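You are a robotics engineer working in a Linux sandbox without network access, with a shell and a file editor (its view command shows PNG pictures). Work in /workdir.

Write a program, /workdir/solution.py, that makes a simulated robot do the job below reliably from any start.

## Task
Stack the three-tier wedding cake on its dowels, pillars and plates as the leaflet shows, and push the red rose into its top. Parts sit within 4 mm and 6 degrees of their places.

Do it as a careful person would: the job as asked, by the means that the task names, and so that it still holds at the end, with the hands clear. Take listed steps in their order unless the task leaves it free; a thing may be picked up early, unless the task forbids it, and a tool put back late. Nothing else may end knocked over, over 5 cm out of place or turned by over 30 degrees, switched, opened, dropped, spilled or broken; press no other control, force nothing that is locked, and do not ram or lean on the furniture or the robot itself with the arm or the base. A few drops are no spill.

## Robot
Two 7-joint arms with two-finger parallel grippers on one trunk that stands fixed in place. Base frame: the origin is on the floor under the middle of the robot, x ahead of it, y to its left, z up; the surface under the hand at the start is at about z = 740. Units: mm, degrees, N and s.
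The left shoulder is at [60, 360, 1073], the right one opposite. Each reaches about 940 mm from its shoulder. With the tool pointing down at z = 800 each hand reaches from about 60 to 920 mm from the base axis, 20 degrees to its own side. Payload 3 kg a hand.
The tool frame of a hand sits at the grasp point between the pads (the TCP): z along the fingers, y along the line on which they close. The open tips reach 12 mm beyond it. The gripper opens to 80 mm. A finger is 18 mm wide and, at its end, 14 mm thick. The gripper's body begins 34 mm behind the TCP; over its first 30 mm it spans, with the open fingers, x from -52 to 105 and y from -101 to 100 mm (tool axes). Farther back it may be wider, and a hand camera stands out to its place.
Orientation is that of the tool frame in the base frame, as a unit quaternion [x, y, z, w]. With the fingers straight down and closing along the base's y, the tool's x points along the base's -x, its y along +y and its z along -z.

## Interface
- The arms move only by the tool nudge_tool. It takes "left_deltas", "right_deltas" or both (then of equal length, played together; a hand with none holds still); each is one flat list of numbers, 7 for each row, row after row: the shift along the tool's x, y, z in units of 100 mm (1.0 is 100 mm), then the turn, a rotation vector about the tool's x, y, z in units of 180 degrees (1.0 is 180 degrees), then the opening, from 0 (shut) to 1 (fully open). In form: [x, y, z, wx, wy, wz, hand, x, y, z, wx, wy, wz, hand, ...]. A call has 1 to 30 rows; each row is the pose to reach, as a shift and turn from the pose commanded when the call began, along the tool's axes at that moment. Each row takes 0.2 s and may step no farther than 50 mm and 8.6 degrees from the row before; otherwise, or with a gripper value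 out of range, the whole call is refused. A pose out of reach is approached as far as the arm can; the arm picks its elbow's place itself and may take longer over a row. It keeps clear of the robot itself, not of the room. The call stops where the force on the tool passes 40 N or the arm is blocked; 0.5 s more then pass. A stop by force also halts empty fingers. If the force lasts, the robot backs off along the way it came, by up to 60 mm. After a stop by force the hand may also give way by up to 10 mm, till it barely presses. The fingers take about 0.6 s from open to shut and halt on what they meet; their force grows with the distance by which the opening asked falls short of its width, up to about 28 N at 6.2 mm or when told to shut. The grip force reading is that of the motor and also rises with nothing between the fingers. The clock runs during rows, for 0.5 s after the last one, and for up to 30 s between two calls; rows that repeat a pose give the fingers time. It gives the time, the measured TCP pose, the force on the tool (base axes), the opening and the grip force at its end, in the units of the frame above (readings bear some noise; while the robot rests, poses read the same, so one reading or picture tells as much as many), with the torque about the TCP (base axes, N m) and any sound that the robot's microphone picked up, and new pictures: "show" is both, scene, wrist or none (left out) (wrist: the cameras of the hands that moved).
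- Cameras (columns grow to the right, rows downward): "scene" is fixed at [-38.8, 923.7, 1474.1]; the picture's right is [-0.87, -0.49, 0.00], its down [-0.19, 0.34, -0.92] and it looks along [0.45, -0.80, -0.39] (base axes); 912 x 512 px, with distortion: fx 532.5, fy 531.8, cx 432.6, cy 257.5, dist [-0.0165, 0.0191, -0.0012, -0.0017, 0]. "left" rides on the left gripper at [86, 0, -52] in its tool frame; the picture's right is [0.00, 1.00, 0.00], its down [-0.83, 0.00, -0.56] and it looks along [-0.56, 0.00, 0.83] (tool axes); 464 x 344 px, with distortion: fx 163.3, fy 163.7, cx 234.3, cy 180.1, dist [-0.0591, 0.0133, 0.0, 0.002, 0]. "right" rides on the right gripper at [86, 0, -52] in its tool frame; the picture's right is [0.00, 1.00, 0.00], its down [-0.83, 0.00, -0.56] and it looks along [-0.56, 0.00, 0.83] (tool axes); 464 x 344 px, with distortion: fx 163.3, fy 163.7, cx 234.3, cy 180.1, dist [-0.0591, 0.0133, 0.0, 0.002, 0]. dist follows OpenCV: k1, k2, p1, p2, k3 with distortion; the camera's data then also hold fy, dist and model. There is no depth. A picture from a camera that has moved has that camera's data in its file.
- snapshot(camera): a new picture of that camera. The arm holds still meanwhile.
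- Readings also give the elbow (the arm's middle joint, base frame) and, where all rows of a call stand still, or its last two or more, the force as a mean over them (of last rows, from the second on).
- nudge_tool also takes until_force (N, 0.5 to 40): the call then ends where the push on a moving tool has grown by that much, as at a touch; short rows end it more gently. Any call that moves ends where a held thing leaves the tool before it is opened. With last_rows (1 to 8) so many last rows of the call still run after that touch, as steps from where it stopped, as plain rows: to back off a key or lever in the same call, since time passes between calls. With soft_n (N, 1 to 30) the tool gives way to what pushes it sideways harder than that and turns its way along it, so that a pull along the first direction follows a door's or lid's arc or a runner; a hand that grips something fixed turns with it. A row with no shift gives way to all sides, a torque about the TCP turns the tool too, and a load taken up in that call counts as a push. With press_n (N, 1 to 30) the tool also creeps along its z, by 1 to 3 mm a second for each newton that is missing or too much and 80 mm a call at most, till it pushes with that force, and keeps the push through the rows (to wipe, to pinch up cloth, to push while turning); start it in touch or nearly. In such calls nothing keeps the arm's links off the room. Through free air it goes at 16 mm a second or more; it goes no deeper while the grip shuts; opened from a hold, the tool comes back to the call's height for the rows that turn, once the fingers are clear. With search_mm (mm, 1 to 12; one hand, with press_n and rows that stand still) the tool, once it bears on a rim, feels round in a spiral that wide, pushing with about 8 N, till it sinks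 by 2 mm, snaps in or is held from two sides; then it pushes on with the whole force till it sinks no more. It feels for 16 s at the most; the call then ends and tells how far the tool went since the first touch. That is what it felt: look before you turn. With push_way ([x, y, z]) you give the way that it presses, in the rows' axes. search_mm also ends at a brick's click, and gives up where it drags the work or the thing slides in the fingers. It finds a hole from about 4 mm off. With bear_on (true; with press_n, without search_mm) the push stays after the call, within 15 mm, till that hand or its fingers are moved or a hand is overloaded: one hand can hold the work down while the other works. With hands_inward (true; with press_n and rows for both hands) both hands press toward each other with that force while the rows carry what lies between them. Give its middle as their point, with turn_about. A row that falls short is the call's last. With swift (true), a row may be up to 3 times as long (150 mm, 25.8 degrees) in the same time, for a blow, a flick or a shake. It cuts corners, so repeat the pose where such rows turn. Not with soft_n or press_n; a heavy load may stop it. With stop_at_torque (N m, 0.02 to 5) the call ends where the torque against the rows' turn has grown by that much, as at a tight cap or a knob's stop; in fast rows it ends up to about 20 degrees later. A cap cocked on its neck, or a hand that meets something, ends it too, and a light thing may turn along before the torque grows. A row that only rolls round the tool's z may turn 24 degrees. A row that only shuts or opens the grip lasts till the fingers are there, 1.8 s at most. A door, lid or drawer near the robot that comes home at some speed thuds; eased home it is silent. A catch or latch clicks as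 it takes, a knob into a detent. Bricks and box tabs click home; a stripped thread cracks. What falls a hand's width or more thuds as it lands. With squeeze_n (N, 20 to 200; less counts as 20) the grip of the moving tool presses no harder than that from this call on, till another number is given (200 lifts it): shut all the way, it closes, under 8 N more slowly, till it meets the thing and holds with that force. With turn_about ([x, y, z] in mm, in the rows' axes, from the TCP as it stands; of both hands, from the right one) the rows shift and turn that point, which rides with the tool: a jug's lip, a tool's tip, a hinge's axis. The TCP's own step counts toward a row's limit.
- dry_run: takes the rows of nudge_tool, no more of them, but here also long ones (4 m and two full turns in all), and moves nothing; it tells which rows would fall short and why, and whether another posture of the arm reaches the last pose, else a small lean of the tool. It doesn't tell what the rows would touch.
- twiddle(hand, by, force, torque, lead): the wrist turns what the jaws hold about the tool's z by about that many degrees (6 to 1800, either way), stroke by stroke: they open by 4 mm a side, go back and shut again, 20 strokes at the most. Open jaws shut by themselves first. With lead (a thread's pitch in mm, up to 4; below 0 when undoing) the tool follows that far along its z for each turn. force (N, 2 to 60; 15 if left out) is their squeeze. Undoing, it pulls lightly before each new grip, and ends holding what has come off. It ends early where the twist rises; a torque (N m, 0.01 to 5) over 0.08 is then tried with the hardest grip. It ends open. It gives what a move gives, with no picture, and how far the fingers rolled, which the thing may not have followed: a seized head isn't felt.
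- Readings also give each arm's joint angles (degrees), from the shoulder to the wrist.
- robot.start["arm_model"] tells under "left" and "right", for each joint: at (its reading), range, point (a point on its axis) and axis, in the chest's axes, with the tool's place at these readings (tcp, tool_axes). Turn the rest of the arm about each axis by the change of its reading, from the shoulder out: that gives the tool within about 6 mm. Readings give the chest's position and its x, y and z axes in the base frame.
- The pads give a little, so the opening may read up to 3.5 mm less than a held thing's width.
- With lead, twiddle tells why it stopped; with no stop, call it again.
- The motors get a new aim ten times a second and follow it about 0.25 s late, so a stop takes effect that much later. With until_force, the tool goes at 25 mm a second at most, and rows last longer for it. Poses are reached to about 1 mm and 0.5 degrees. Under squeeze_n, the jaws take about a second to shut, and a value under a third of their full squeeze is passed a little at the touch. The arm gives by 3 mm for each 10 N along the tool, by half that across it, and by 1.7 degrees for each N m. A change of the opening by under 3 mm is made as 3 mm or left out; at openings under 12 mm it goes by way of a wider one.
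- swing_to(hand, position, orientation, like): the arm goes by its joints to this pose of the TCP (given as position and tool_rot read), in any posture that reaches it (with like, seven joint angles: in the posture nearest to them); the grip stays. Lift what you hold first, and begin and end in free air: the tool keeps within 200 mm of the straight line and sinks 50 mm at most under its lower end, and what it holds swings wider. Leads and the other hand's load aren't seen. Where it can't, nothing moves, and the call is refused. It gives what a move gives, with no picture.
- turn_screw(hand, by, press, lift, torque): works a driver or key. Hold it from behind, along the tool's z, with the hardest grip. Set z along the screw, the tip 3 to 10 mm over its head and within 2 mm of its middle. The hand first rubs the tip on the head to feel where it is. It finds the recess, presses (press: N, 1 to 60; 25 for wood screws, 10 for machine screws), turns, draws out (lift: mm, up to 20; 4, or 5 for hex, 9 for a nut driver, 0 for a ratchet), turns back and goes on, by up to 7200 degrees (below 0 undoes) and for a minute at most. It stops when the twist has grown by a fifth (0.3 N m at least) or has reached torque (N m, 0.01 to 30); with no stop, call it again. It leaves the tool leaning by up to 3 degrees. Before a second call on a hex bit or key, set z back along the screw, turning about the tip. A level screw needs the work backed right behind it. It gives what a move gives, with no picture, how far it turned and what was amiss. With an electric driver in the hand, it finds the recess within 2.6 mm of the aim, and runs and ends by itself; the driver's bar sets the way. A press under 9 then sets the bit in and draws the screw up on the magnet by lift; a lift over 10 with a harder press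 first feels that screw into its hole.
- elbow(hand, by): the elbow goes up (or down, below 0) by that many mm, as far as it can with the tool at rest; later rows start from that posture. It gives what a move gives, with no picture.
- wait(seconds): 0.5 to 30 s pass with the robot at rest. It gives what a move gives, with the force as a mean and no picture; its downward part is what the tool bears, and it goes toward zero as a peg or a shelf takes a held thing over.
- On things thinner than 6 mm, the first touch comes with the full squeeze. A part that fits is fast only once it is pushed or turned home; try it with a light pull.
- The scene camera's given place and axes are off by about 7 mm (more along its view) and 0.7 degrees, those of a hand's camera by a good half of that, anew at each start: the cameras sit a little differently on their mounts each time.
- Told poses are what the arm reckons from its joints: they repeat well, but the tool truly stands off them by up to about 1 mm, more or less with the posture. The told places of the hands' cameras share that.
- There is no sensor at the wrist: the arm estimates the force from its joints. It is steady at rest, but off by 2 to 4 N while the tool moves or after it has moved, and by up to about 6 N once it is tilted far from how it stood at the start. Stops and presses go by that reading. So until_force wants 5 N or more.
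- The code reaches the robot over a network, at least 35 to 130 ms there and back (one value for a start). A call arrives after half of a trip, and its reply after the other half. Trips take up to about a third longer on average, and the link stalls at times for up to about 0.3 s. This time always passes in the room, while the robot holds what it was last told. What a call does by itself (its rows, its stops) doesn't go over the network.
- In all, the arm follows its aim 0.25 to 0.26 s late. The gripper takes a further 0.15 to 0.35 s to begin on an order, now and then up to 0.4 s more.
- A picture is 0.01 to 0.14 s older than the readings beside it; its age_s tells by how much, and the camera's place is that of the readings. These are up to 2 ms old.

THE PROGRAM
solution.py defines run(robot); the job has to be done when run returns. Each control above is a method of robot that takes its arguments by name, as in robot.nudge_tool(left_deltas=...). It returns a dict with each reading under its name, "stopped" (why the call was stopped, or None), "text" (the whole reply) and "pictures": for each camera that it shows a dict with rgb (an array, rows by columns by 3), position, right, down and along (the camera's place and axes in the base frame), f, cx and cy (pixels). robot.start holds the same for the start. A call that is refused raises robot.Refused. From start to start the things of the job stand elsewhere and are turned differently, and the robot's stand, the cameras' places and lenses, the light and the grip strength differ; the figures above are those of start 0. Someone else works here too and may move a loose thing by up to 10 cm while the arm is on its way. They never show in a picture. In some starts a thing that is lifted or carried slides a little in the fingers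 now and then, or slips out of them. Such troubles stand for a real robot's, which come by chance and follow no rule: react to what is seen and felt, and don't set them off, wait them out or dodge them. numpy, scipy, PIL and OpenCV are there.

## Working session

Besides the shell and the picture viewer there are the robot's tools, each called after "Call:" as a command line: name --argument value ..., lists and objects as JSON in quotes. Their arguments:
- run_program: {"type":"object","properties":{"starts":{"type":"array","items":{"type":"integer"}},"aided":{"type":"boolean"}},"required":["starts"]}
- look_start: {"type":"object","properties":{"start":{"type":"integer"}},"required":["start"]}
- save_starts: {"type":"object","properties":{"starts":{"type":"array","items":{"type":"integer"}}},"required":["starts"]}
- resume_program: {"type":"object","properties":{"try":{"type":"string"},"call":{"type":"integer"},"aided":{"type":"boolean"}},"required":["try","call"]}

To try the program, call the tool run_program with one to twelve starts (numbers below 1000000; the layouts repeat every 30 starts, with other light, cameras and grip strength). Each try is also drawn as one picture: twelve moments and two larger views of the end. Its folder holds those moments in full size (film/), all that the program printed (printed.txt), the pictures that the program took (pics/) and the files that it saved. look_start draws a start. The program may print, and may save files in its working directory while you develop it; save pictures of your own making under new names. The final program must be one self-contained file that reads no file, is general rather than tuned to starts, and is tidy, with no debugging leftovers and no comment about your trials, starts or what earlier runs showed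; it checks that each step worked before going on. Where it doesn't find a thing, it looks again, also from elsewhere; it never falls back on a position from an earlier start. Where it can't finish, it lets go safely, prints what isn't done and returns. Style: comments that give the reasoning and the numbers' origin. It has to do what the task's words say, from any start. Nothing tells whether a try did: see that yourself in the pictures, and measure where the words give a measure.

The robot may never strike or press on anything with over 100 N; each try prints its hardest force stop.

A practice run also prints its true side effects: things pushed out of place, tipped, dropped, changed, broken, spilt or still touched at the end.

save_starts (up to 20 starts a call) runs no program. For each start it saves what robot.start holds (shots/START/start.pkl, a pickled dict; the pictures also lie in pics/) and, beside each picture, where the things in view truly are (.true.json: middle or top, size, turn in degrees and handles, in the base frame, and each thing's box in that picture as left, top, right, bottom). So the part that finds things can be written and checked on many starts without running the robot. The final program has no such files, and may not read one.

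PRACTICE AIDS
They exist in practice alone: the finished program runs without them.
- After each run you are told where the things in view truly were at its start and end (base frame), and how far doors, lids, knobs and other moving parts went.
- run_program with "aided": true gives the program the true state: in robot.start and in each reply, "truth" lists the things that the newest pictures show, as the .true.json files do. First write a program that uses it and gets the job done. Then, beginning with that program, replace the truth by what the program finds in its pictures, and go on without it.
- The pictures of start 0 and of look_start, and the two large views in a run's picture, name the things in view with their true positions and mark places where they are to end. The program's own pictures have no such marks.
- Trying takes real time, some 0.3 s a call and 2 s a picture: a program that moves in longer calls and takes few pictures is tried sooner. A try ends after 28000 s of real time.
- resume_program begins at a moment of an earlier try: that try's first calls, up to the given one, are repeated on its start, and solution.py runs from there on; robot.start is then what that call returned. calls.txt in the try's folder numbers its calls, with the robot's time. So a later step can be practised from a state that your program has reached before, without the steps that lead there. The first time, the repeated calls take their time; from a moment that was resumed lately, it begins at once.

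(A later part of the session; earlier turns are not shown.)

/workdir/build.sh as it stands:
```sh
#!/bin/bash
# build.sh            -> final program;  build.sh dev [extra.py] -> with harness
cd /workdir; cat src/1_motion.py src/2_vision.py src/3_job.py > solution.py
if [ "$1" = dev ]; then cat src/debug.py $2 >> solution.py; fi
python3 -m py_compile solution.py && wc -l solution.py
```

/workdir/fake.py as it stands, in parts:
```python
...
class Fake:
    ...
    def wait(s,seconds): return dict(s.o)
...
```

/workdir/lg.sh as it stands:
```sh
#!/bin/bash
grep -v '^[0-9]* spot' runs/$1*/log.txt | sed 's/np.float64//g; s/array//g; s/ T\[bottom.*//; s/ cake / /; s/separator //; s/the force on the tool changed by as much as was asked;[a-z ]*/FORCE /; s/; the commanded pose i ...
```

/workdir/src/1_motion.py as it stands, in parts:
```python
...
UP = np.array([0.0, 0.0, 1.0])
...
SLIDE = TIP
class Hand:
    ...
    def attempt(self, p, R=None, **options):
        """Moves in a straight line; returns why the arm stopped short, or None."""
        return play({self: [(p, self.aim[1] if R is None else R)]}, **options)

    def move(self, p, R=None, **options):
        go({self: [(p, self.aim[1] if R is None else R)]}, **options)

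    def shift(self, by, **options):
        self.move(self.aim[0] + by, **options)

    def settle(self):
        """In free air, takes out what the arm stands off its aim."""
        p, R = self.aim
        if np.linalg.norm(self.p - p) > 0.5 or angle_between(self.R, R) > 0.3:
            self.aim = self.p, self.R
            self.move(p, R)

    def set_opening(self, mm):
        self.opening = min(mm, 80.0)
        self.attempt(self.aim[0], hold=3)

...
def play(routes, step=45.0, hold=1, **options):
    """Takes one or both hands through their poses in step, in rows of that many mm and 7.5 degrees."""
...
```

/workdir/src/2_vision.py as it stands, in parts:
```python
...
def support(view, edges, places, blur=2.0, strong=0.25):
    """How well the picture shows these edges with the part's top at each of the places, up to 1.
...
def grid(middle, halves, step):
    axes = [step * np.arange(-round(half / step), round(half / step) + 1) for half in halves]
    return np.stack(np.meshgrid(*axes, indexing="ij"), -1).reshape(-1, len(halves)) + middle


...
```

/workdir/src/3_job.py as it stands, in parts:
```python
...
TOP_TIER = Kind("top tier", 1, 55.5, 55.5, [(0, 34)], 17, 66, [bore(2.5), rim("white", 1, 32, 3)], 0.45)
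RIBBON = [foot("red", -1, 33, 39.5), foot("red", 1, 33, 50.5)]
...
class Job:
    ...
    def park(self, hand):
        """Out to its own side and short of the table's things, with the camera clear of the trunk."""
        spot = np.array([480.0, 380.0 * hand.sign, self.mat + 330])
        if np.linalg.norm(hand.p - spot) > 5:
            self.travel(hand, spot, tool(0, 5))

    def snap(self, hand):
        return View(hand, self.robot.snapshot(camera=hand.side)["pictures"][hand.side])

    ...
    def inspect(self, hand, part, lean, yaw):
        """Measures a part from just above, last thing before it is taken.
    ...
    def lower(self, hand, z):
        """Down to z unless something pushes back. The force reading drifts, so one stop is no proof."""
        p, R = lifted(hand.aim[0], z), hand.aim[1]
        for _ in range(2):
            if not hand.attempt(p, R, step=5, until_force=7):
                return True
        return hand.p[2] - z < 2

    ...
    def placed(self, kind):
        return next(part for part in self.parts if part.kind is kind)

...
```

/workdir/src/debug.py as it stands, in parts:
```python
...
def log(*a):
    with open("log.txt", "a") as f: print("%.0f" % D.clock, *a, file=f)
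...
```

Call:
run_program --starts '[27,33,34,35,36,37]' --aided true

```text
start 27: the program ran to its end; ended at 1159 s after 838 calls; force stops 0; side effects: none; picture: runs/043_start27/film.png
truly, at the start (base frame, mm): bottom cake tier middle [795.0, 50.0, 796.0], turned -90.0 degrees; long cake dowel middle [630.0, -115.0, 814.0], turned -90.0 degrees; long cake pillar middle [697.0, -115.0, 780.0], turned -90.0 degrees; long cake dowel middle [630.0, -163.0, 814.0], turned -90.0 degrees; long cake pillar middle [697.0, -177.0, 780.0], turned -90.0 degrees; long cake dowel middle [630.0, -211.0, 814.0], turned -90.0 degrees; long cake pillar middle [697.0, -239.0, 780.0], turned -90.0 degrees; long cake dowel middle [630.0, -259.0, 814.0], turned -90.0 degrees; long cake pillar middle [697.0, -301.0, 780.0], turned -90.0 degrees; large separator plate middle [830.0, -255.0, 765.0], turned -90.0 degrees; middle cake tier middle [700.0, 320.0, 808.0], turned -90.0 degrees; short cake dowel middle [780.0, -115.0, 797.0], turned -90.0 degrees; short cake pillar middle [630.0, 110.0, 772.0], turned -90.0 degrees; short cake dowel middle [830.0, -115.0, 797.0], turned -90.0 degrees; short cake pillar middle [630.0, 50.0, 772.0], turned -90.0 degrees; short cake dowel middle [880.0, -115.0, 797.0], turned -90.0 degrees
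truly, at the end (base frame, mm): bottom cake tier middle [795.0, 50.0, 796.0], turned -90.0 degrees; long cake pillar middle [831.0, 14.0, 872.0], turned -89.0 degrees; long cake pillar middle [831.0, 87.0, 872.0], turned -75.0 degrees; long cake pillar middle [757.0, 14.0, 872.0], turned -68.0 degrees; long cake pillar middle [758.0, 87.0, 872.0], turned -81.0 degrees; large separator plate middle [795.0, 51.0, 906.0], turned -90.0 degrees; middle cake tier middle [795.0, 52.0, 943.0], turned -90.0 degrees; short cake pillar middle [830.0, 52.0, 1001.0], turned -89.0 degrees; short cake pillar middle [779.0, 22.0, 1001.0], turned -82.0 degrees; short cake pillar middle [778.0, 81.0, 1001.0], turned -82.0 degrees; small separator plate middle [795.0, 51.0, 1028.0], turned -89.0 degrees; top cake tier middle [795.0, 51.0, 1056.0], turned -90.0 degrees; large red sugar rose middle [795.0, 51.0, 1087.0], turned -68.0 degrees
INJECT misses
Done: survey of the table
Done: long dowels
Done: long pillars
Done: large plate
Done: middle tier
Done: short dowels
Done: short pillars
Done: small plate
Setback: the top tier is no longer where it was
Setback: the top tier slipped out
Done: top tier
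Done: rose

start 33: the program ran to its end; ended at 499 s after 346 calls; force stops 0; side effects: none; picture: runs/043_start33/film.png
truly, at the start (base frame, mm): bottom cake tier middle [795.0, 50.0, 796.0], turned -90.0 degrees; long cake dowel middle [630.0, -115.0, 814.0], turned -90.0 degrees; long cake pillar middle [697.0, -115.0, 780.0], turned -90.0 degrees; long cake dowel middle [630.0, -163.0, 814.0], turned -90.0 degrees; long cake pillar middle [697.0, -177.0, 780.0], turned -90.0 degrees; long cake dowel middle [630.0, -211.0, 814.0], turned -90.0 degrees; long cake pillar middle [697.0, -239.0, 780.0], turned -90.0 degrees; long cake dowel middle [630.0, -259.0, 814.0], turned -90.0 degrees; long cake pillar middle [697.0, -301.0, 780.0], turned -90.0 degrees; large separator plate middle [830.0, -255.0, 765.0], turned -90.0 degrees; middle cake tier middle [700.0, 320.0, 808.0], turned -90.0 degrees; short cake dowel middle [780.0, -115.0, 797.0], turned -90.0 degrees; short cake pillar middle [630.0, 110.0, 772.0], turned -90.0 degrees; short cake dowel middle [830.0, -115.0, 797.0], turned -90.0 degrees; short cake pillar middle [630.0, 50.0, 772.0], turned -90.0 degrees; short cake dowel middle [880.0, -115.0, 797.0], turned -90.0 degrees
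truly, at the end (base frame, mm): bottom cake tier middle [795.0, 49.0, 796.0], turned -90.0 degrees; long cake dowel middle [831.0, 87.0, 827.0], turned -75.0 degrees; long cake pillar middle [697.0, -115.0, 780.0], turned -90.0 degrees; long cake dowel middle [832.0, 13.0, 827.0], turned -75.0 degrees; long cake pillar middle [697.0, -177.0, 780.0], turned -90.0 degrees; long cake dowel middle [758.0, 86.0, 827.0], turned -67.0 degrees; long cake pillar middle [697.0, -239.0, 780.0], turned -90.0 degrees; long cake dowel middle [625.0, -286.0, 782.0], turned 73.0 degrees; long cake pillar middle [697.0, -301.0, 780.0], turned -90.0 degrees; large separator plate middle [830.0, -255.0, 765.0], turned -90.0 degrees; middle cake tier middle [700.0, 320.0, 808.0], turned -90.0 degrees; short cake dowel middle [780.0, -115.0, 797.0], turned -90.0 degrees; short cake pillar middle [630.0, 110.0, 772.0], turned -90.0 degrees; short cake dowel middle [830.0, -115.0, 797.0], turned -90.0 degrees; short cake pillar middle [630.0, 50.0, 772.0], turned -90.0 degrees; short cake dowel middle [880.0, -115.0, 797.0], turned -90.0 degrees
INJECT misses
Done: survey of the table
Setback: the long dowel does not go in
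Setback: the long dowel is no longer where it was
Setback: no long dowel is to be seen standing on the table
Setback: no long dowel is to be seen standing on the table
Setback: no long dowel is to be seen standing on the table
Gave up: five attempts failed. Not done: long dowels, long pillars, large plate, middle tier, short dowels, short pillars, small plate, top tier, rose.

start 34: the program ran to its end; ended at 1232 s after 840 calls; force stops 0; side effects: none; picture: runs/043_start34/film.png
truly, at the start (base frame, mm): bottom cake tier middle [795.0, 50.0, 796.0], turned -90.0 degrees; long cake dowel middle [630.0, -115.0, 814.0], turned -90.0 degrees; long cake pillar middle [697.0, -115.0, 780.0], turned -90.0 degrees; long cake dowel middle [630.0, -163.0, 814.0], turned -90.0 degrees; long cake pillar middle [697.0, -177.0, 780.0], turned -90.0 degrees; long cake dowel middle [630.0, -211.0, 814.0], turned -90.0 degrees; long cake pillar middle [697.0, -239.0, 780.0], turned -90.0 degrees; long cake dowel middle [630.0, -259.0, 814.0], turned -90.0 degrees; long cake pillar middle [697.0, -301.0, 780.0], turned -90.0 degrees; large separator plate middle [830.0, -255.0, 765.0], turned -90.0 degrees; middle cake tier middle [700.0, 320.0, 808.0], turned -90.0 degrees; short cake dowel middle [780.0, -115.0, 797.0], turned -90.0 degrees; short cake pillar middle [630.0, 110.0, 772.0], turned -90.0 degrees; short cake dowel middle [830.0, -115.0, 797.0], turned -90.0 degrees; short cake pillar middle [630.0, 50.0, 772.0], turned -90.0 degrees; short cake dowel middle [880.0, -115.0, 797.0], turned -90.0 degrees
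truly, at the end (base frame, mm): bottom cake tier middle [795.0, 50.0, 796.0], turned -90.0 degrees; long cake pillar middle [832.0, 14.0, 872.0], turned -91.0 degrees; long cake pillar middle [832.0, 87.0, 872.0], turned -75.0 degrees; long cake pillar middle [758.0, 14.0, 872.0], turned -68.0 degrees; long cake pillar middle [758.0, 87.0, 872.0], turned -85.0 degrees; large separator plate middle [795.0, 51.0, 906.0], turned -90.0 degrees; middle cake tier middle [796.0, 51.0, 943.0], turned -90.0 degrees; short cake pillar middle [830.0, 50.0, 1001.0], turned -90.0 degrees; short cake pillar middle [778.0, 21.0, 1001.0], turned -82.0 degrees; short cake pillar middle [779.0, 80.0, 1001.0], turned -82.0 degrees; small separator plate middle [796.0, 50.0, 1028.0], turned -91.0 degrees; top cake tier middle [795.0, 50.0, 1056.0], turned -90.0 degrees; large red sugar rose middle [796.0, 50.0, 1087.0], turned -69.0 degrees
INJECT misses
Done: survey of the table
Done: long dowels
Done: long pillars
Done: large plate
Done: middle tier
Done: short dowels
Done: short pillars
Done: small plate
Done: top tier
Done: rose

start 35: the program ran to its end; ended at 883 s after 619 calls; force stops 0; side effects: none; picture: runs/043_start35/film.png
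truly, at the start (base frame, mm): bottom cake tier middle [795.0, 50.0, 796.0], turned -90.0 degrees; long cake dowel middle [630.0, -115.0, 814.0], turned -90.0 degrees; long cake pillar middle [697.0, -115.0, 780.0], turned -90.0 degrees; long cake dowel middle [630.0, -163.0, 814.0], turned -90.0 degrees; long cake pillar middle [697.0, -177.0, 780.0], turned -90.0 degrees; long cake dowel middle [630.0, -211.0, 814.0], turned -90.0 degrees; long cake pillar middle [697.0, -239.0, 780.0], turned -90.0 degrees; long cake dowel middle [630.0, -259.0, 814.0], turned -90.0 degrees; long cake pillar middle [697.0, -301.0, 780.0], turned -90.0 degrees; large separator plate middle [830.0, -255.0, 765.0], turned -90.0 degrees; middle cake tier middle [700.0, 320.0, 808.0], turned -90.0 degrees; short cake dowel middle [780.0, -115.0, 797.0], turned -90.0 degrees; short cake pillar middle [630.0, 110.0, 772.0], turned -90.0 degrees; short cake dowel middle [830.0, -115.0, 797.0], turned -90.0 degrees; short cake pillar middle [630.0, 50.0, 772.0], turned -90.0 degrees; short cake dowel middle [880.0, -115.0, 797.0], turned -90.0 degrees
truly, at the end (base frame, mm): bottom cake tier middle [795.0, 50.0, 796.0], turned -90.0 degrees; long cake pillar middle [832.0, 14.0, 872.0], turned -90.0 degrees; long cake pillar middle [832.0, 87.0, 872.0], turned -75.0 degrees; long cake pillar middle [758.0, 14.0, 872.0], turned -67.0 degrees; long cake pillar middle [759.0, 87.0, 872.0], turned -85.0 degrees; large separator plate middle [795.0, 51.0, 906.0], turned -90.0 degrees; middle cake tier middle [795.0, 51.0, 943.0], turned -89.0 degrees; short cake pillar middle [829.0, 51.0, 1001.0], turned -89.0 degrees; short cake pillar middle [778.0, 21.0, 1001.0], turned -83.0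 degrees; short cake pillar middle [778.0, 80.0, 1001.0], turned -82.0 degrees; small separator plate middle [794.0, 50.0, 1028.0], turned -89.0 degrees; top cake tier middle [794.0, 50.0, 1056.0], turned -90.0 degrees; large red sugar rose middle [793.0, 50.0, 1087.0], turned -68.0 degrees
Done: survey of the table
Done: long dowels
Done: long pillars
Done: large plate
Done: middle tier
Done: short dowels
Done: short pillars
Done: small plate
Setback: the top tier slipped out
Done: top tier
Done: rose

start 36: the program ran to its end; ended at 1131 s after 815 calls; force stops 0; side effects: none; picture: runs/043_start36/film.png
truly, at the start (base frame, mm): bottom cake tier middle [795.0, 50.0, 796.0], turned -90.0 degrees; long cake dowel middle [630.0, -115.0, 814.0], turned -90.0 degrees; long cake pillar middle [697.0, -115.0, 780.0], turned -90.0 degrees; long cake dowel middle [630.0, -163.0, 814.0], turned -90.0 degrees; long cake pillar middle [697.0, -177.0, 780.0], turned -90.0 degrees; long cake dowel middle [630.0, -211.0, 814.0], turned -90.0 degrees; long cake pillar middle [697.0, -239.0, 780.0], turned -90.0 degrees; long cake dowel middle [630.0, -259.0, 814.0], turned -90.0 degrees; long cake pillar middle [697.0, -301.0, 780.0], turned -90.0 degrees; large separator plate middle [830.0, -255.0, 765.0], turned -90.0 degrees; middle cake tier middle [700.0, 320.0, 808.0], turned -90.0 degrees; short cake dowel middle [780.0, -115.0, 797.0], turned -90.0 degrees; short cake pillar middle [630.0, 110.0, 772.0], turned -90.0 degrees; short cake dowel middle [830.0, -115.0, 797.0], turned -90.0 degrees; short cake pillar middle [630.0, 50.0, 772.0], turned -90.0 degrees; short cake dowel middle [880.0, -115.0, 797.0], turned -90.0 degrees
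truly, at the end (base frame, mm): bottom cake tier middle [795.0, 50.0, 796.0], turned -90.0 degrees; long cake pillar middle [832.0, 14.0, 872.0], turned -90.0 degrees; long cake pillar middle [832.0, 87.0, 872.0], turned -75.0 degrees; long cake pillar middle [758.0, 14.0, 872.0], turned -67.0 degrees; long cake pillar middle [758.0, 87.0, 872.0], turned -75.0 degrees; large separator plate middle [796.0, 51.0, 906.0], turned -90.0 degrees; middle cake tier middle [796.0, 51.0, 943.0], turned -89.0 degrees; short cake pillar middle [830.0, 52.0, 1001.0], turned -89.0 degrees; short cake pillar middle [779.0, 21.0, 1001.0], turned -82.0 degrees; short cake pillar middle [778.0, 81.0, 1001.0], turned -84.0 degrees; small separator plate middle [795.0, 51.0, 1028.0], turned -90.0 degrees; top cake tier middle [795.0, 52.0, 1056.0], turned -90.0 degrees; large red sugar rose middle [796.0, 52.0, 1087.0], turned -69.0 degrees
INJECT misses
Done: survey of the table
Done: long dowels
Done: long pillars
Done: large plate
Done: middle tier
Done: short dowels
Done: short pillars
Done: small plate
Done: top tier
Done: rose

start 37: the program ran to its end; ended at 1256 s after 922 calls; force stops 0; side effects: none; picture: runs/043_start37/film.png
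truly, at the start (base frame, mm): bottom cake tier middle [795.0, 50.0, 796.0], turned -90.0 degrees; long cake dowel middle [630.0, -115.0, 814.0], turned -90.0 degrees; long cake pillar middle [697.0, -115.0, 780.0], turned -90.0 degrees; long cake dowel middle [630.0, -163.0, 814.0], turned -90.0 degrees; long cake pillar middle [697.0, -177.0, 780.0], turned -90.0 degrees; long cake dowel middle [630.0, -211.0, 814.0], turned -90.0 degrees; long cake pillar middle [697.0, -239.0, 780.0], turned -90.0 degrees; long cake dowel middle [630.0, -259.0, 814.0], turned -90.0 degrees; long cake pillar middle [697.0, -301.0, 780.0], turned -90.0 degrees; large separator plate middle [830.0, -255.0, 765.0], turned -90.0 degrees; middle cake tier middle [700.0, 320.0, 808.0], turned -90.0 degrees; short cake dowel middle [780.0, -115.0, 797.0], turned -90.0 degrees; short cake pillar middle [630.0, 110.0, 772.0], turned -90.0 degrees; short cake dowel middle [830.0, -115.0, 797.0], turned -90.0 degrees; short cake pillar middle [630.0, 50.0, 772.0], turned -90.0 degrees; short cake dowel middle [880.0, -115.0, 797.0], turned -90.0 degrees
truly, at the end (base frame, mm): bottom cake tier middle [795.0, 50.0, 796.0], turned -90.0 degrees; long cake pillar middle [832.0, 14.0, 872.0], turned -88.0 degrees; long cake pillar middle [832.0, 87.0, 872.0], turned -75.0 degrees; long cake pillar middle [758.0, 14.0, 872.0], turned -68.0 degrees; long cake pillar middle [758.0, 87.0, 872.0], turned -91.0 degrees; large separator plate middle [796.0, 51.0, 906.0], turned -90.0 degrees; middle cake tier middle [796.0, 51.0, 943.0], turned -89.0 degrees; short cake pillar middle [831.0, 51.0, 1001.0], turned -90.0 degrees; short cake pillar middle [780.0, 21.0, 1001.0], turned -83.0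 degrees; short cake pillar middle [779.0, 80.0, 1001.0], turned -82.0 degrees; small separator plate middle [796.0, 51.0, 1028.0], turned -89.0 degrees; top cake tier middle [797.0, 50.0, 1056.0], turned -89.0 degrees; large red sugar rose middle [797.0, 50.0, 1087.0], turned -68.0 degrees
INJECT misses
Done: survey of the table
Done: long dowels
Done: long pillars
Done: large plate
Done: middle tier
Done: short dowels
Done: short pillars
Done: small plate
Done: top tier
Done: rose
```

```bash
cd /workdir; ./lg.sh 043_start33 | cut -c1-170 | tail -42 | head -36; for s in 27 35; do echo == $s;  ./lg.sh 043_start$s | sed -n '/Done: small plate/,/Done: top/p' | cut -c1-170; done; ./lg.sh 043_start35 | grep -c felt;  ./lg.sh 043_start35 | grep felt
```

```text
153   picked gap 11.0 F 31.2 q [ 39  48   7  85 -12  19   8]
157   carried [758.3  86.2 970.7] gap 11.0 F 31.0 q [ 17  30   5 102  -4  18   1]
157     held long dowel off [ 0.7 -0.2  0.3] tilt 0
157   v19 measure_tier [795.4  49.5 841.7] d [ 0.5 -0.1 -0.6] fit 0.98
168   felt at [762.6  84.7 952.2] lag 2.8 goal 938.4
180   felt at [756.2  82.9 944.4] lag 2.2 goal 942.2
199   grip was 6.2
199   v20 shows [794.   50.  842.4] d [-1.4  0.5  0. ] fit 0.99
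199   v20 measure_tier [794.7  49.8 841.9] d [-0.7  0.4 -0.5] fit 0.98
199 plan long dowel [ 630.  -261.   874.4] right lean 30 yaws 15 30 call 136
205   v21 inspect [ 629.9 -259.6  874.4] d [-0.1  1.4  0. ] fit 0.97 T[long dowel [ 630. -259.] y-90 t0 z[754. 874.]]
207   v22 pick [ 629.1 -259.6  874.4] d [-0.7  0.   0. ] fit 0.98 T[long dowel [ 630. -259.] y-90 t0 z[754. 874.]]
212   picked gap 10.8 F 31.3 q [  2  18  12 138  30  -6 -32]
217   carried [757.7  13.2 970.7] gap 10.8 F 31.3 q [29 37  0 90  4 22 -5]
217     held long dowel off [  0.3   0.8 -11.7] tilt 1
217   v23 measure_tier [794.4  49.  843. ] d [-0.3 -0.8  0.6] fit 0.95
223   felt at [761.2  15.  962.8] lag 1.4 goal 938.4
235   felt at [758.5   8.8 955.2] lag 1.4 goal 952.8
246   felt at [756.6  12.  955.6] lag 1.8 goal 952.8
257   felt at [758.1  12.6 955.3] lag 1.5 goal 952.8
267   felt at [755.1  10.8 955.3] lag 1.5 goal 952.8
278   felt at [755.7  13.8 955.6] lag 1.8 goal 952.8
288   felt at [757.8  10.5 955.5] lag 1.7 goal 952.8
300   felt at [759.7  14.3 955.8] lag 2.0 goal 952.8
312   felt at [753.9  10.5 954.7] lag 1.9 goal 952.8
325   felt at [756.9  15.  955.1] lag 2.3 goal 952.8
336   felt at [756.1   9.  955.4] lag 1.6 goal 952.8
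346   felt at [760.1  11.4 958.1] lag 1.3 goal 952.8
358   felt at [754.   13.1 954.9] lag 1.1 goal 952.8
359 PRINT Setback: the long dowel does not go in call 259
365   stop ['lower'] row 8 (right hand): FORCE [-1.4, -0.9, -0.3] [-1.2, 1.1, 1.1]
366   stop ['lower'] row 3 (right hand): FORCE [-1.6, -0.3, -1.3] [-1.1, 1.3, 0.8]
366   lower stopped at [ 630.4 -259.   897.5] goal 879.8
369   grip was -4.4
369 plan long dowel [ 629.9 -259.6  874.4] right lean 30 yaws 15 30 call 265
371   v24 inspect [ 629.7 -260.1  874.4] d [-0.1 -0.5  0. ] fit 0.27 
== 27
992 PRINT Done: small plate call 718
992 plan top tier [864.  240.  805.1] left lean 25 yaws -8 -8 call 718
1002   v90 inspect [864.6 239.5 805.1] d [ 0.6 -0.5  0. ] fit 0.88 
1004   v91 pick [864.5 239.  805.1] d [-0.1 -0.5  0. ] fit -0.00 
1012 PRINT Setback: the top tier is no longer where it was call 733
1012 plan top tier [876.6 317.5 805.1] left lean 25 yaws -8 -8 call 733
1017   v96 inspect [877.3 316.5 805.1] d [ 0.6 -1.   0. ] fit 0.85 
1019   v97 pick [876.1 316.4 805.1] d [-1.2 -0.1  0. ] fit 0.55 
1023   stop ['set_opening'] row 2 (left hand): the held thing left the tool  [0.7, 0.0, 0.0] [-1.0, -0.9, 0.7]
1027   picked gap 62.4 F 1.8 q [ 1 58  3 74  0 22 -6]
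1032   SOUND ['go', 'travel'] thud
1033 PRINT Setback: the top tier slipped out call 747
1044 plan top tier [847.3 229.5 805.1] left lean 25 yaws -38 -38 call 755
1049   v102 inspect [846.9 228.2 805.1] d [-0.4 -1.3  0. ] fit 0.87 
1051   v103 pick [846.2 228.5 805.1] d [-0.7  0.3  0. ] fit 0.55 
1056   stop ['set_opening'] row 2 (left hand): the held thing left the tool  [-1.1, 0.8, 2.2] [-0.4, -1.6, 1.2]
1059   picked gap 62.2 F 1.4 q [ -3  57  16  79   2  25 -36]
1064   carried [ 794.3   51.2 1099.3] gap 62.2 F 1.5 q [ 10  34  17  75  -3  47 -14]
1082   grip was 15.5
1082   v105 shows [ 795.4   51.2 1084.1] d [ 1.1 -0.4  0. ] fit 1.00 
1082 PRINT Done: top tier call 785
== 35
753 PRINT Done: small plate call 530
753 plan top tier [864.  240.  805.9] left lean 25 yaws -8 -8 call 530
762   v89 inspect [865.  240.2 805.9] d [1.  0.2 0. ] fit 0.85 T[top tier [865. 240.] y-90 t0 z[750. 805.]]
764   v90 pick [864.6 240.3 805.9] d [-0.4  0.2  0. ] fit 0.54 T[top tier [865. 240.] y-90 t0 z[750. 805.]]
768   stop ['set_opening'] row 3 (left hand): the held thing left the tool  [2.4, -0.3, -2.3] [1.7, 0.4, 0.8]
774   picked gap 61.6 F 0.6 q [10 58 -2 76  1 21  1]
779 PRINT Setback: the top tier slipped out call 545
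789 plan top tier [865.  240.2 805.9] left lean 25 yaws -8 -8 call 553
794   v95 inspect [865.  240.2 805.9] d [0. 0. 0.] fit 0.84 T[top tier [865. 239.] y-90 t0 z[750. 805.]]
796   v96 pick [865.  239.8 805.9] d [ 0.  -0.3  0. ] fit 0.53 T[top tier [865. 239.] y-90 t0 z[750. 805.]]
800   stop ['set_opening'] row 3 (left hand): the held thing left the tool  [1.5, -1.2, -1.0] [1.1, -1.1, 0.7]
804   picked gap 62.1 F 1.9 q [ 9 58 -1 76  0 22  1]
809   carried [ 795.5   51.3 1100.1] gap 62.1 F 1.6 q [25 33 -1 75 -8 48 21]
809     held top tier off [ 0.5 -0.3 -2.1] tilt 0
829   grip was 16.5
829   v98 shows [ 794.1   50.6 1084.8] d [-1.6 -0.1  0. ] fit 1.00 T[top tier [794.  50.] y-90 t0 z[1029. 1084.]]
829 PRINT Done: top tier call 584
0
```

```bash
cd /workdir; cat > x8.py <<'E'
def exp(job):
    part = job.placed(TOP_TIER)
    hand, lean, yaw = job.left, 22, 22.5
    job.park(job.right)
    hand.opening = 80.0
    job.inspect(hand, part, lean, yaw)
    grasp = part.place - 17 * UP
    hand.move(grasp + 37 * UP); hand.settle()
    job.lower(hand, grasp[2])
    def poll(n):
        return round(float(np.mean([job.robot.wait(seconds=0.5)["left_grasp_force"] for _ in range(n)])), 1)
    for mm in (62, 63, 64, 65, 62, 61, 61, 61, 61, 62):
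        gaps = []
        for _ in range(3):
            hand.set_opening(mm); gaps.append(hand.gap)
        f = poll(3)
        hand.attempt(hand.aim[0] + 12 * UP, step=10)
        for k in range(2):
            play({hand: [(grasp + 57 * UP, hand.aim[1]), (grasp + 12 * UP, hand.aim[1])]})
        v = job.snap(hand)
        tops = grid(hand.p + (TOP_TIER.grip - 5) * UP, (0, 0, SLIDE), 0.5)
        fits = support(v, RIBBON, tops, 3.0)
        log("EXP", mm, gaps, "F", f, "after", poll(3), "hang %.1f fit %.2f" % (tops[fits.argmax(), 2] - hand.p[2], fits.max()))
        hand.attempt(grasp, step=10) if tops[fits.argmax(), 2] - hand.p[2] > 13 else None
        hand.set_opening(80)
        hand.attempt(grasp, step=10)
    hand.shift(80 * UP)
def CUSTOM(job): return [("survey", job.persist, job.survey), ("exp", exp, job)]
E
./build.sh dev x8.py
```

```text
1345 solution.py
```

Call:
run_program --starts '[27,35,17]' --aided true

```text
start 27: the program ran to its end; ended at 228 s after 181 calls; force stops 0; side effects: none; picture: runs/044_start27/film.png
truly, at the start (base frame, mm): bottom cake tier middle [795.0, 50.0, 796.0], turned -90.0 degrees; long cake dowel middle [630.0, -115.0, 814.0], turned -90.0 degrees; long cake pillar middle [697.0, -115.0, 780.0], turned -90.0 degrees; long cake dowel middle [630.0, -163.0, 814.0], turned -90.0 degrees; long cake pillar middle [697.0, -177.0, 780.0], turned -90.0 degrees; long cake dowel middle [630.0, -211.0, 814.0], turned -90.0 degrees; long cake pillar middle [697.0, -239.0, 780.0], turned -90.0 degrees; long cake dowel middle [630.0, -259.0, 814.0], turned -90.0 degrees; long cake pillar middle [697.0, -301.0, 780.0], turned -90.0 degrees; large separator plate middle [830.0, -255.0, 765.0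], turned -90.0 degrees; middle cake tier middle [700.0, 320.0, 808.0], turned -90.0 degrees; short cake dowel middle [780.0, -115.0, 797.0], turned -90.0 degrees; short cake pillar middle [630.0, 110.0, 772.0], turned -90.0 degrees; short cake dowel middle [830.0, -115.0, 797.0], turned -90.0 degrees; short cake pillar middle [630.0, 50.0, 772.0], turned -90.0 degrees; short cake dowel middle [880.0, -115.0, 797.0], turned -90.0 degrees
truly, at the end (base frame, mm): bottom cake tier middle [795.0, 50.0, 796.0], turned -90.0 degrees; long cake dowel middle [630.0, -115.0, 814.0], turned -90.0 degrees; long cake pillar middle [697.0, -115.0, 780.0], turned -90.0 degrees; long cake dowel middle [630.0, -163.0, 814.0], turned -90.0 degrees; long cake pillar middle [697.0, -177.0, 780.0], turned -90.0 degrees; long cake dowel middle [630.0, -211.0, 814.0], turned -90.0 degrees; long cake pillar middle [697.0, -239.0, 780.0], turned -90.0 degrees; long cake dowel middle [630.0, -259.0, 814.0], turned -90.0 degrees; long cake pillar middle [697.0, -301.0, 780.0], turned -90.0 degrees; large separator plate middle [830.0, -255.0, 765.0], turned -90.0 degrees; middle cake tier middle [700.0, 320.0, 808.0], turned -90.0 degrees; short cake dowel middle [780.0, -115.0, 797.0], turned -90.0 degrees; short cake pillar middle [630.0, 110.0, 772.0], turned -90.0 degrees; short cake dowel middle [830.0, -115.0, 797.0], turned -90.0 degrees; short cake pillar middle [630.0, 50.0, 772.0], turned -90.0 degrees; short cake dowel middle [880.0, -115.0, 797.0], turned -90.0 degrees
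Done: survey
Done: exp

start 35: the program ran to its end; ended at 228 s after 180 calls; force stops 0; side effects: none; picture: runs/044_start35/film.png
truly, at the start (base frame, mm): bottom cake tier middle [795.0, 50.0, 796.0], turned -90.0 degrees; long cake dowel middle [630.0, -115.0, 814.0], turned -90.0 degrees; long cake pillar middle [697.0, -115.0, 780.0], turned -90.0 degrees; long cake dowel middle [630.0, -163.0, 814.0], turned -90.0 degrees; long cake pillar middle [697.0, -177.0, 780.0], turned -90.0 degrees; long cake dowel middle [630.0, -211.0, 814.0], turned -90.0 degrees; long cake pillar middle [697.0, -239.0, 780.0], turned -90.0 degrees; long cake dowel middle [630.0, -259.0, 814.0], turned -90.0 degrees; long cake pillar middle [697.0, -301.0, 780.0], turned -90.0 degrees; large separator plate middle [830.0, -255.0, 765.0], turned -90.0 degrees; middle cake tier middle [700.0, 320.0, 808.0], turned -90.0 degrees; short cake dowel middle [780.0, -115.0, 797.0], turned -90.0 degrees; short cake pillar middle [630.0, 110.0, 772.0], turned -90.0 degrees; short cake dowel middle [830.0, -115.0, 797.0], turned -90.0 degrees; short cake pillar middle [630.0, 50.0, 772.0], turned -90.0 degrees; short cake dowel middle [880.0, -115.0, 797.0], turned -90.0 degrees
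truly, at the end (base frame, mm): bottom cake tier middle [795.0, 50.0, 796.0], turned -90.0 degrees; long cake dowel middle [630.0, -115.0, 814.0], turned -90.0 degrees; long cake pillar middle [697.0, -115.0, 780.0], turned -90.0 degrees; long cake dowel middle [630.0, -163.0, 814.0], turned -90.0 degrees; long cake pillar middle [697.0, -177.0, 780.0], turned -90.0 degrees; long cake dowel middle [630.0, -211.0, 814.0], turned -90.0 degrees; long cake pillar middle [697.0, -239.0, 780.0], turned -90.0 degrees; long cake dowel middle [630.0, -259.0, 814.0], turned -90.0 degrees; long cake pillar middle [697.0, -301.0, 780.0], turned -90.0 degrees; large separator plate middle [830.0, -255.0, 765.0], turned -90.0 degrees; middle cake tier middle [700.0, 320.0, 808.0], turned -90.0 degrees; short cake dowel middle [780.0, -115.0, 797.0], turned -90.0 degrees; short cake pillar middle [630.0, 110.0, 772.0], turned -90.0 degrees; short cake dowel middle [830.0, -115.0, 797.0], turned -90.0 degrees; short cake pillar middle [630.0, 50.0, 772.0], turned -90.0 degrees; short cake dowel middle [880.0, -115.0, 797.0], turned -90.0 degrees
Done: survey
Done: exp

start 17: the program ran to its end; ended at 221 s after 181 calls; force stops 0; side effects: none; picture: runs/044_start17/film.png
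truly, at the start (base frame, mm): bottom cake tier middle [795.0, 50.0, 796.0], turned -90.0 degrees; long cake dowel middle [630.0, -115.0, 814.0], turned -90.0 degrees; long cake pillar middle [697.0, -115.0, 780.0], turned -90.0 degrees; long cake dowel middle [630.0, -163.0, 814.0], turned -90.0 degrees; long cake pillar middle [697.0, -177.0, 780.0], turned -90.0 degrees; long cake dowel middle [630.0, -211.0, 814.0], turned -90.0 degrees; long cake pillar middle [697.0, -239.0, 780.0], turned -90.0 degrees; long cake dowel middle [630.0, -259.0, 814.0], turned -90.0 degrees; long cake pillar middle [697.0, -301.0, 780.0], turned -90.0 degrees; large separator plate middle [830.0, -255.0, 765.0], turned -90.0 degrees; middle cake tier middle [700.0, 320.0, 808.0], turned -90.0 degrees; short cake dowel middle [780.0, -115.0, 797.0], turned -90.0 degrees; short cake pillar middle [630.0, 110.0, 772.0], turned -90.0 degrees; short cake dowel middle [830.0, -115.0, 797.0], turned -90.0 degrees; short cake pillar middle [630.0, 50.0, 772.0], turned -90.0 degrees; short cake dowel middle [880.0, -115.0, 797.0], turned -90.0 degrees
truly, at the end (base frame, mm): bottom cake tier middle [795.0, 50.0, 796.0], turned -90.0 degrees; long cake dowel middle [630.0, -115.0, 814.0], turned -90.0 degrees; long cake pillar middle [697.0, -115.0, 780.0], turned -90.0 degrees; long cake dowel middle [630.0, -163.0, 814.0], turned -90.0 degrees; long cake pillar middle [697.0, -177.0, 780.0], turned -90.0 degrees; long cake dowel middle [630.0, -211.0, 814.0], turned -90.0 degrees; long cake pillar middle [697.0, -239.0, 780.0], turned -90.0 degrees; long cake dowel middle [630.0, -259.0, 814.0], turned -90.0 degrees; long cake pillar middle [697.0, -301.0, 780.0], turned -90.0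 degrees; large separator plate middle [830.0, -255.0, 765.0], turned -90.0 degrees; middle cake tier middle [700.0, 320.0, 808.0], turned -90.0 degrees; short cake dowel middle [780.0, -115.0, 797.0], turned -90.0 degrees; short cake pillar middle [630.0, 110.0, 772.0], turned -90.0 degrees; short cake dowel middle [830.0, -115.0, 797.0], turned -90.0 degrees; short cake pillar middle [630.0, 50.0, 772.0], turned -90.0 degrees; short cake dowel middle [880.0, -115.0, 797.0], turned -90.0 degrees
Done: survey
Done: exp
```

```bash
cd /workdir; ls; ls runs | tail -5; grep EXP runs/044_*/log.txt | cut -c1-220
```

```text
__pycache__
build.sh
fake.py
kinds.py
lg.sh
lib.py
mont.py
old
pe.py
pics
runs
shots
sim.py
solution.py
src
src_036
start0
t1.py
t2.py
t3.py
t4.py
t5.py
t6.py
t7.py
t8.py
t9.py
t_pad.py
t_prof.py
t_ref.py
t_survey.py
v
x1.py
x2.py
x3.py
x4.py
x5.py
x6.py
x7.py
x8.py
043_start36
043_start37
044_start17
044_start27
044_start35
runs/044_start17/log.txt:57 EXP 62 [54.6, 54.2, 61.9] F 2.0 after 1.6 hang 13.0 fit 0.66
runs/044_start17/log.txt:74 EXP 63 [55.6, 63.0, 63.0] F 1.4 after 1.5 hang 8.0 fit 0.68
runs/044_start17/log.txt:90 EXP 64 [64.0, 64.0, 64.0] F 0.7 after 1.0 hang 4.0 fit 0.71
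runs/044_start17/log.txt:107 EXP 65 [63.7, 63.7, 63.7] F 0.9 after 1.0 hang 5.5 fit 0.71
runs/044_start17/log.txt:124 EXP 62 [61.9, 61.9, 61.9] F 1.6 after 1.3 hang 11.0 fit 0.67
runs/044_start17/log.txt:141 EXP 61 [53.9, 60.9, 60.9] F 1.6 after 1.8 hang 13.5 fit 0.63
runs/044_start17/log.txt:158 EXP 61 [59.5, 59.1, 59.1] F 2.6 after 2.8 hang 14.5 fit 0.61
runs/044_start17/log.txt:176 EXP 61 [53.5, 60.9, 60.9] F 1.5 after 2.0 hang 11.5 fit 0.64
runs/044_start17/log.txt:193 EXP 61 [58.8, 60.2, 60.2] F 2.2 after 2.1 hang 13.5 fit 0.65
runs/044_start17/log.txt:210 EXP 62 [61.2, 60.9, 60.9] F 1.4 after 1.8 hang 10.5 fit 0.65
runs/044_start27/log.txt:59 EXP 62 [59.8, 61.7, 62.6] F 1.4 after 1.6 hang 5.0 fit 0.68
runs/044_start27/log.txt:76 EXP 63 [61.9, 61.7, 61.7] F 1.3 after 1.5 hang 16.5 fit 0.67
runs/044_start27/log.txt:94 EXP 64 [64.0, 64.0, 64.0] F 0.9 after 1.0 hang 4.5 fit 0.69
runs/044_start27/log.txt:110 EXP 65 [59.2, 65.1, 65.1] F 0.8 after 1.1 hang 2.0 fit 0.72
runs/044_start27/log.txt:128 EXP 62 [60.1, 62.4, 62.4] F 1.6 after 1.5 hang 10.5 fit 0.66
runs/044_start27/log.txt:145 EXP 61 [59.8, 59.4, 59.4] F 2.9 after 2.8 hang 15.0 fit 0.61
runs/044_start27/log.txt:163 EXP 61 [61.3, 61.1, 61.1] F 1.9 after 2.0 hang 15.0 fit 0.62
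runs/044_start27/log.txt:180 EXP 61 [59.4, 59.2, 59.2] F 2.9 after 2.5 hang 15.0 fit 0.61
runs/044_start27/log.txt:199 EXP 61 [58.8, 59.4, 61.3] F 1.9 after 2.0 hang 13.0 fit 0.63
runs/044_start27/log.txt:217 EXP 62 [60.1, 55.6, 61.9] F 1.2 after 1.6 hang 11.5 fit 0.62
runs/044_start35/log.txt:58 EXP 62 [55.0, 62.6, 62.6] F 1.5 after 1.4 hang 4.5 fit 0.68
runs/044_start35/log.txt:75 EXP 63 [55.9, 61.9, 63.0] F 1.2 after 1.2 hang 9.5 fit 0.68
runs/044_start35/log.txt:95 EXP 64 [56.8, 64.4, 64.4] F 0.6 after 0.9 hang 1.5 fit 0.72
runs/044_start35/log.txt:112 EXP 65 [64.4, 64.2, 64.2] F 1.3 after 0.6 hang 3.0 fit 0.72
runs/044_start35/log.txt:129 EXP 62 [55.4, 62.3, 62.3] F 1.6 after 1.4 hang 3.0 fit 0.70
runs/044_start35/log.txt:146 EXP 61 [59.6, 59.6, 59.6] F 2.7 after 2.6 hang 15.0 fit 0.62
runs/044_start35/log.txt:165 EXP 61 [61.2, 61.2, 61.2] F 2.2 after 1.8 hang 14.0 fit 0.64
runs/044_start35/log.txt:182 EXP 61 [59.6, 59.6, 59.6] F 2.8 after 2.9 hang 14.0 fit 0.63
runs/044_start35/log.txt:200 EXP 61 [61.4, 61.4, 61.4] F 1.4 after 1.9 hang 13.0 fit 0.64
runs/044_start35/log.txt:217 EXP 62 [55.0, 62.1, 62.1] F 1.3 after 1.6 hang 12.0 fit 0.65
```

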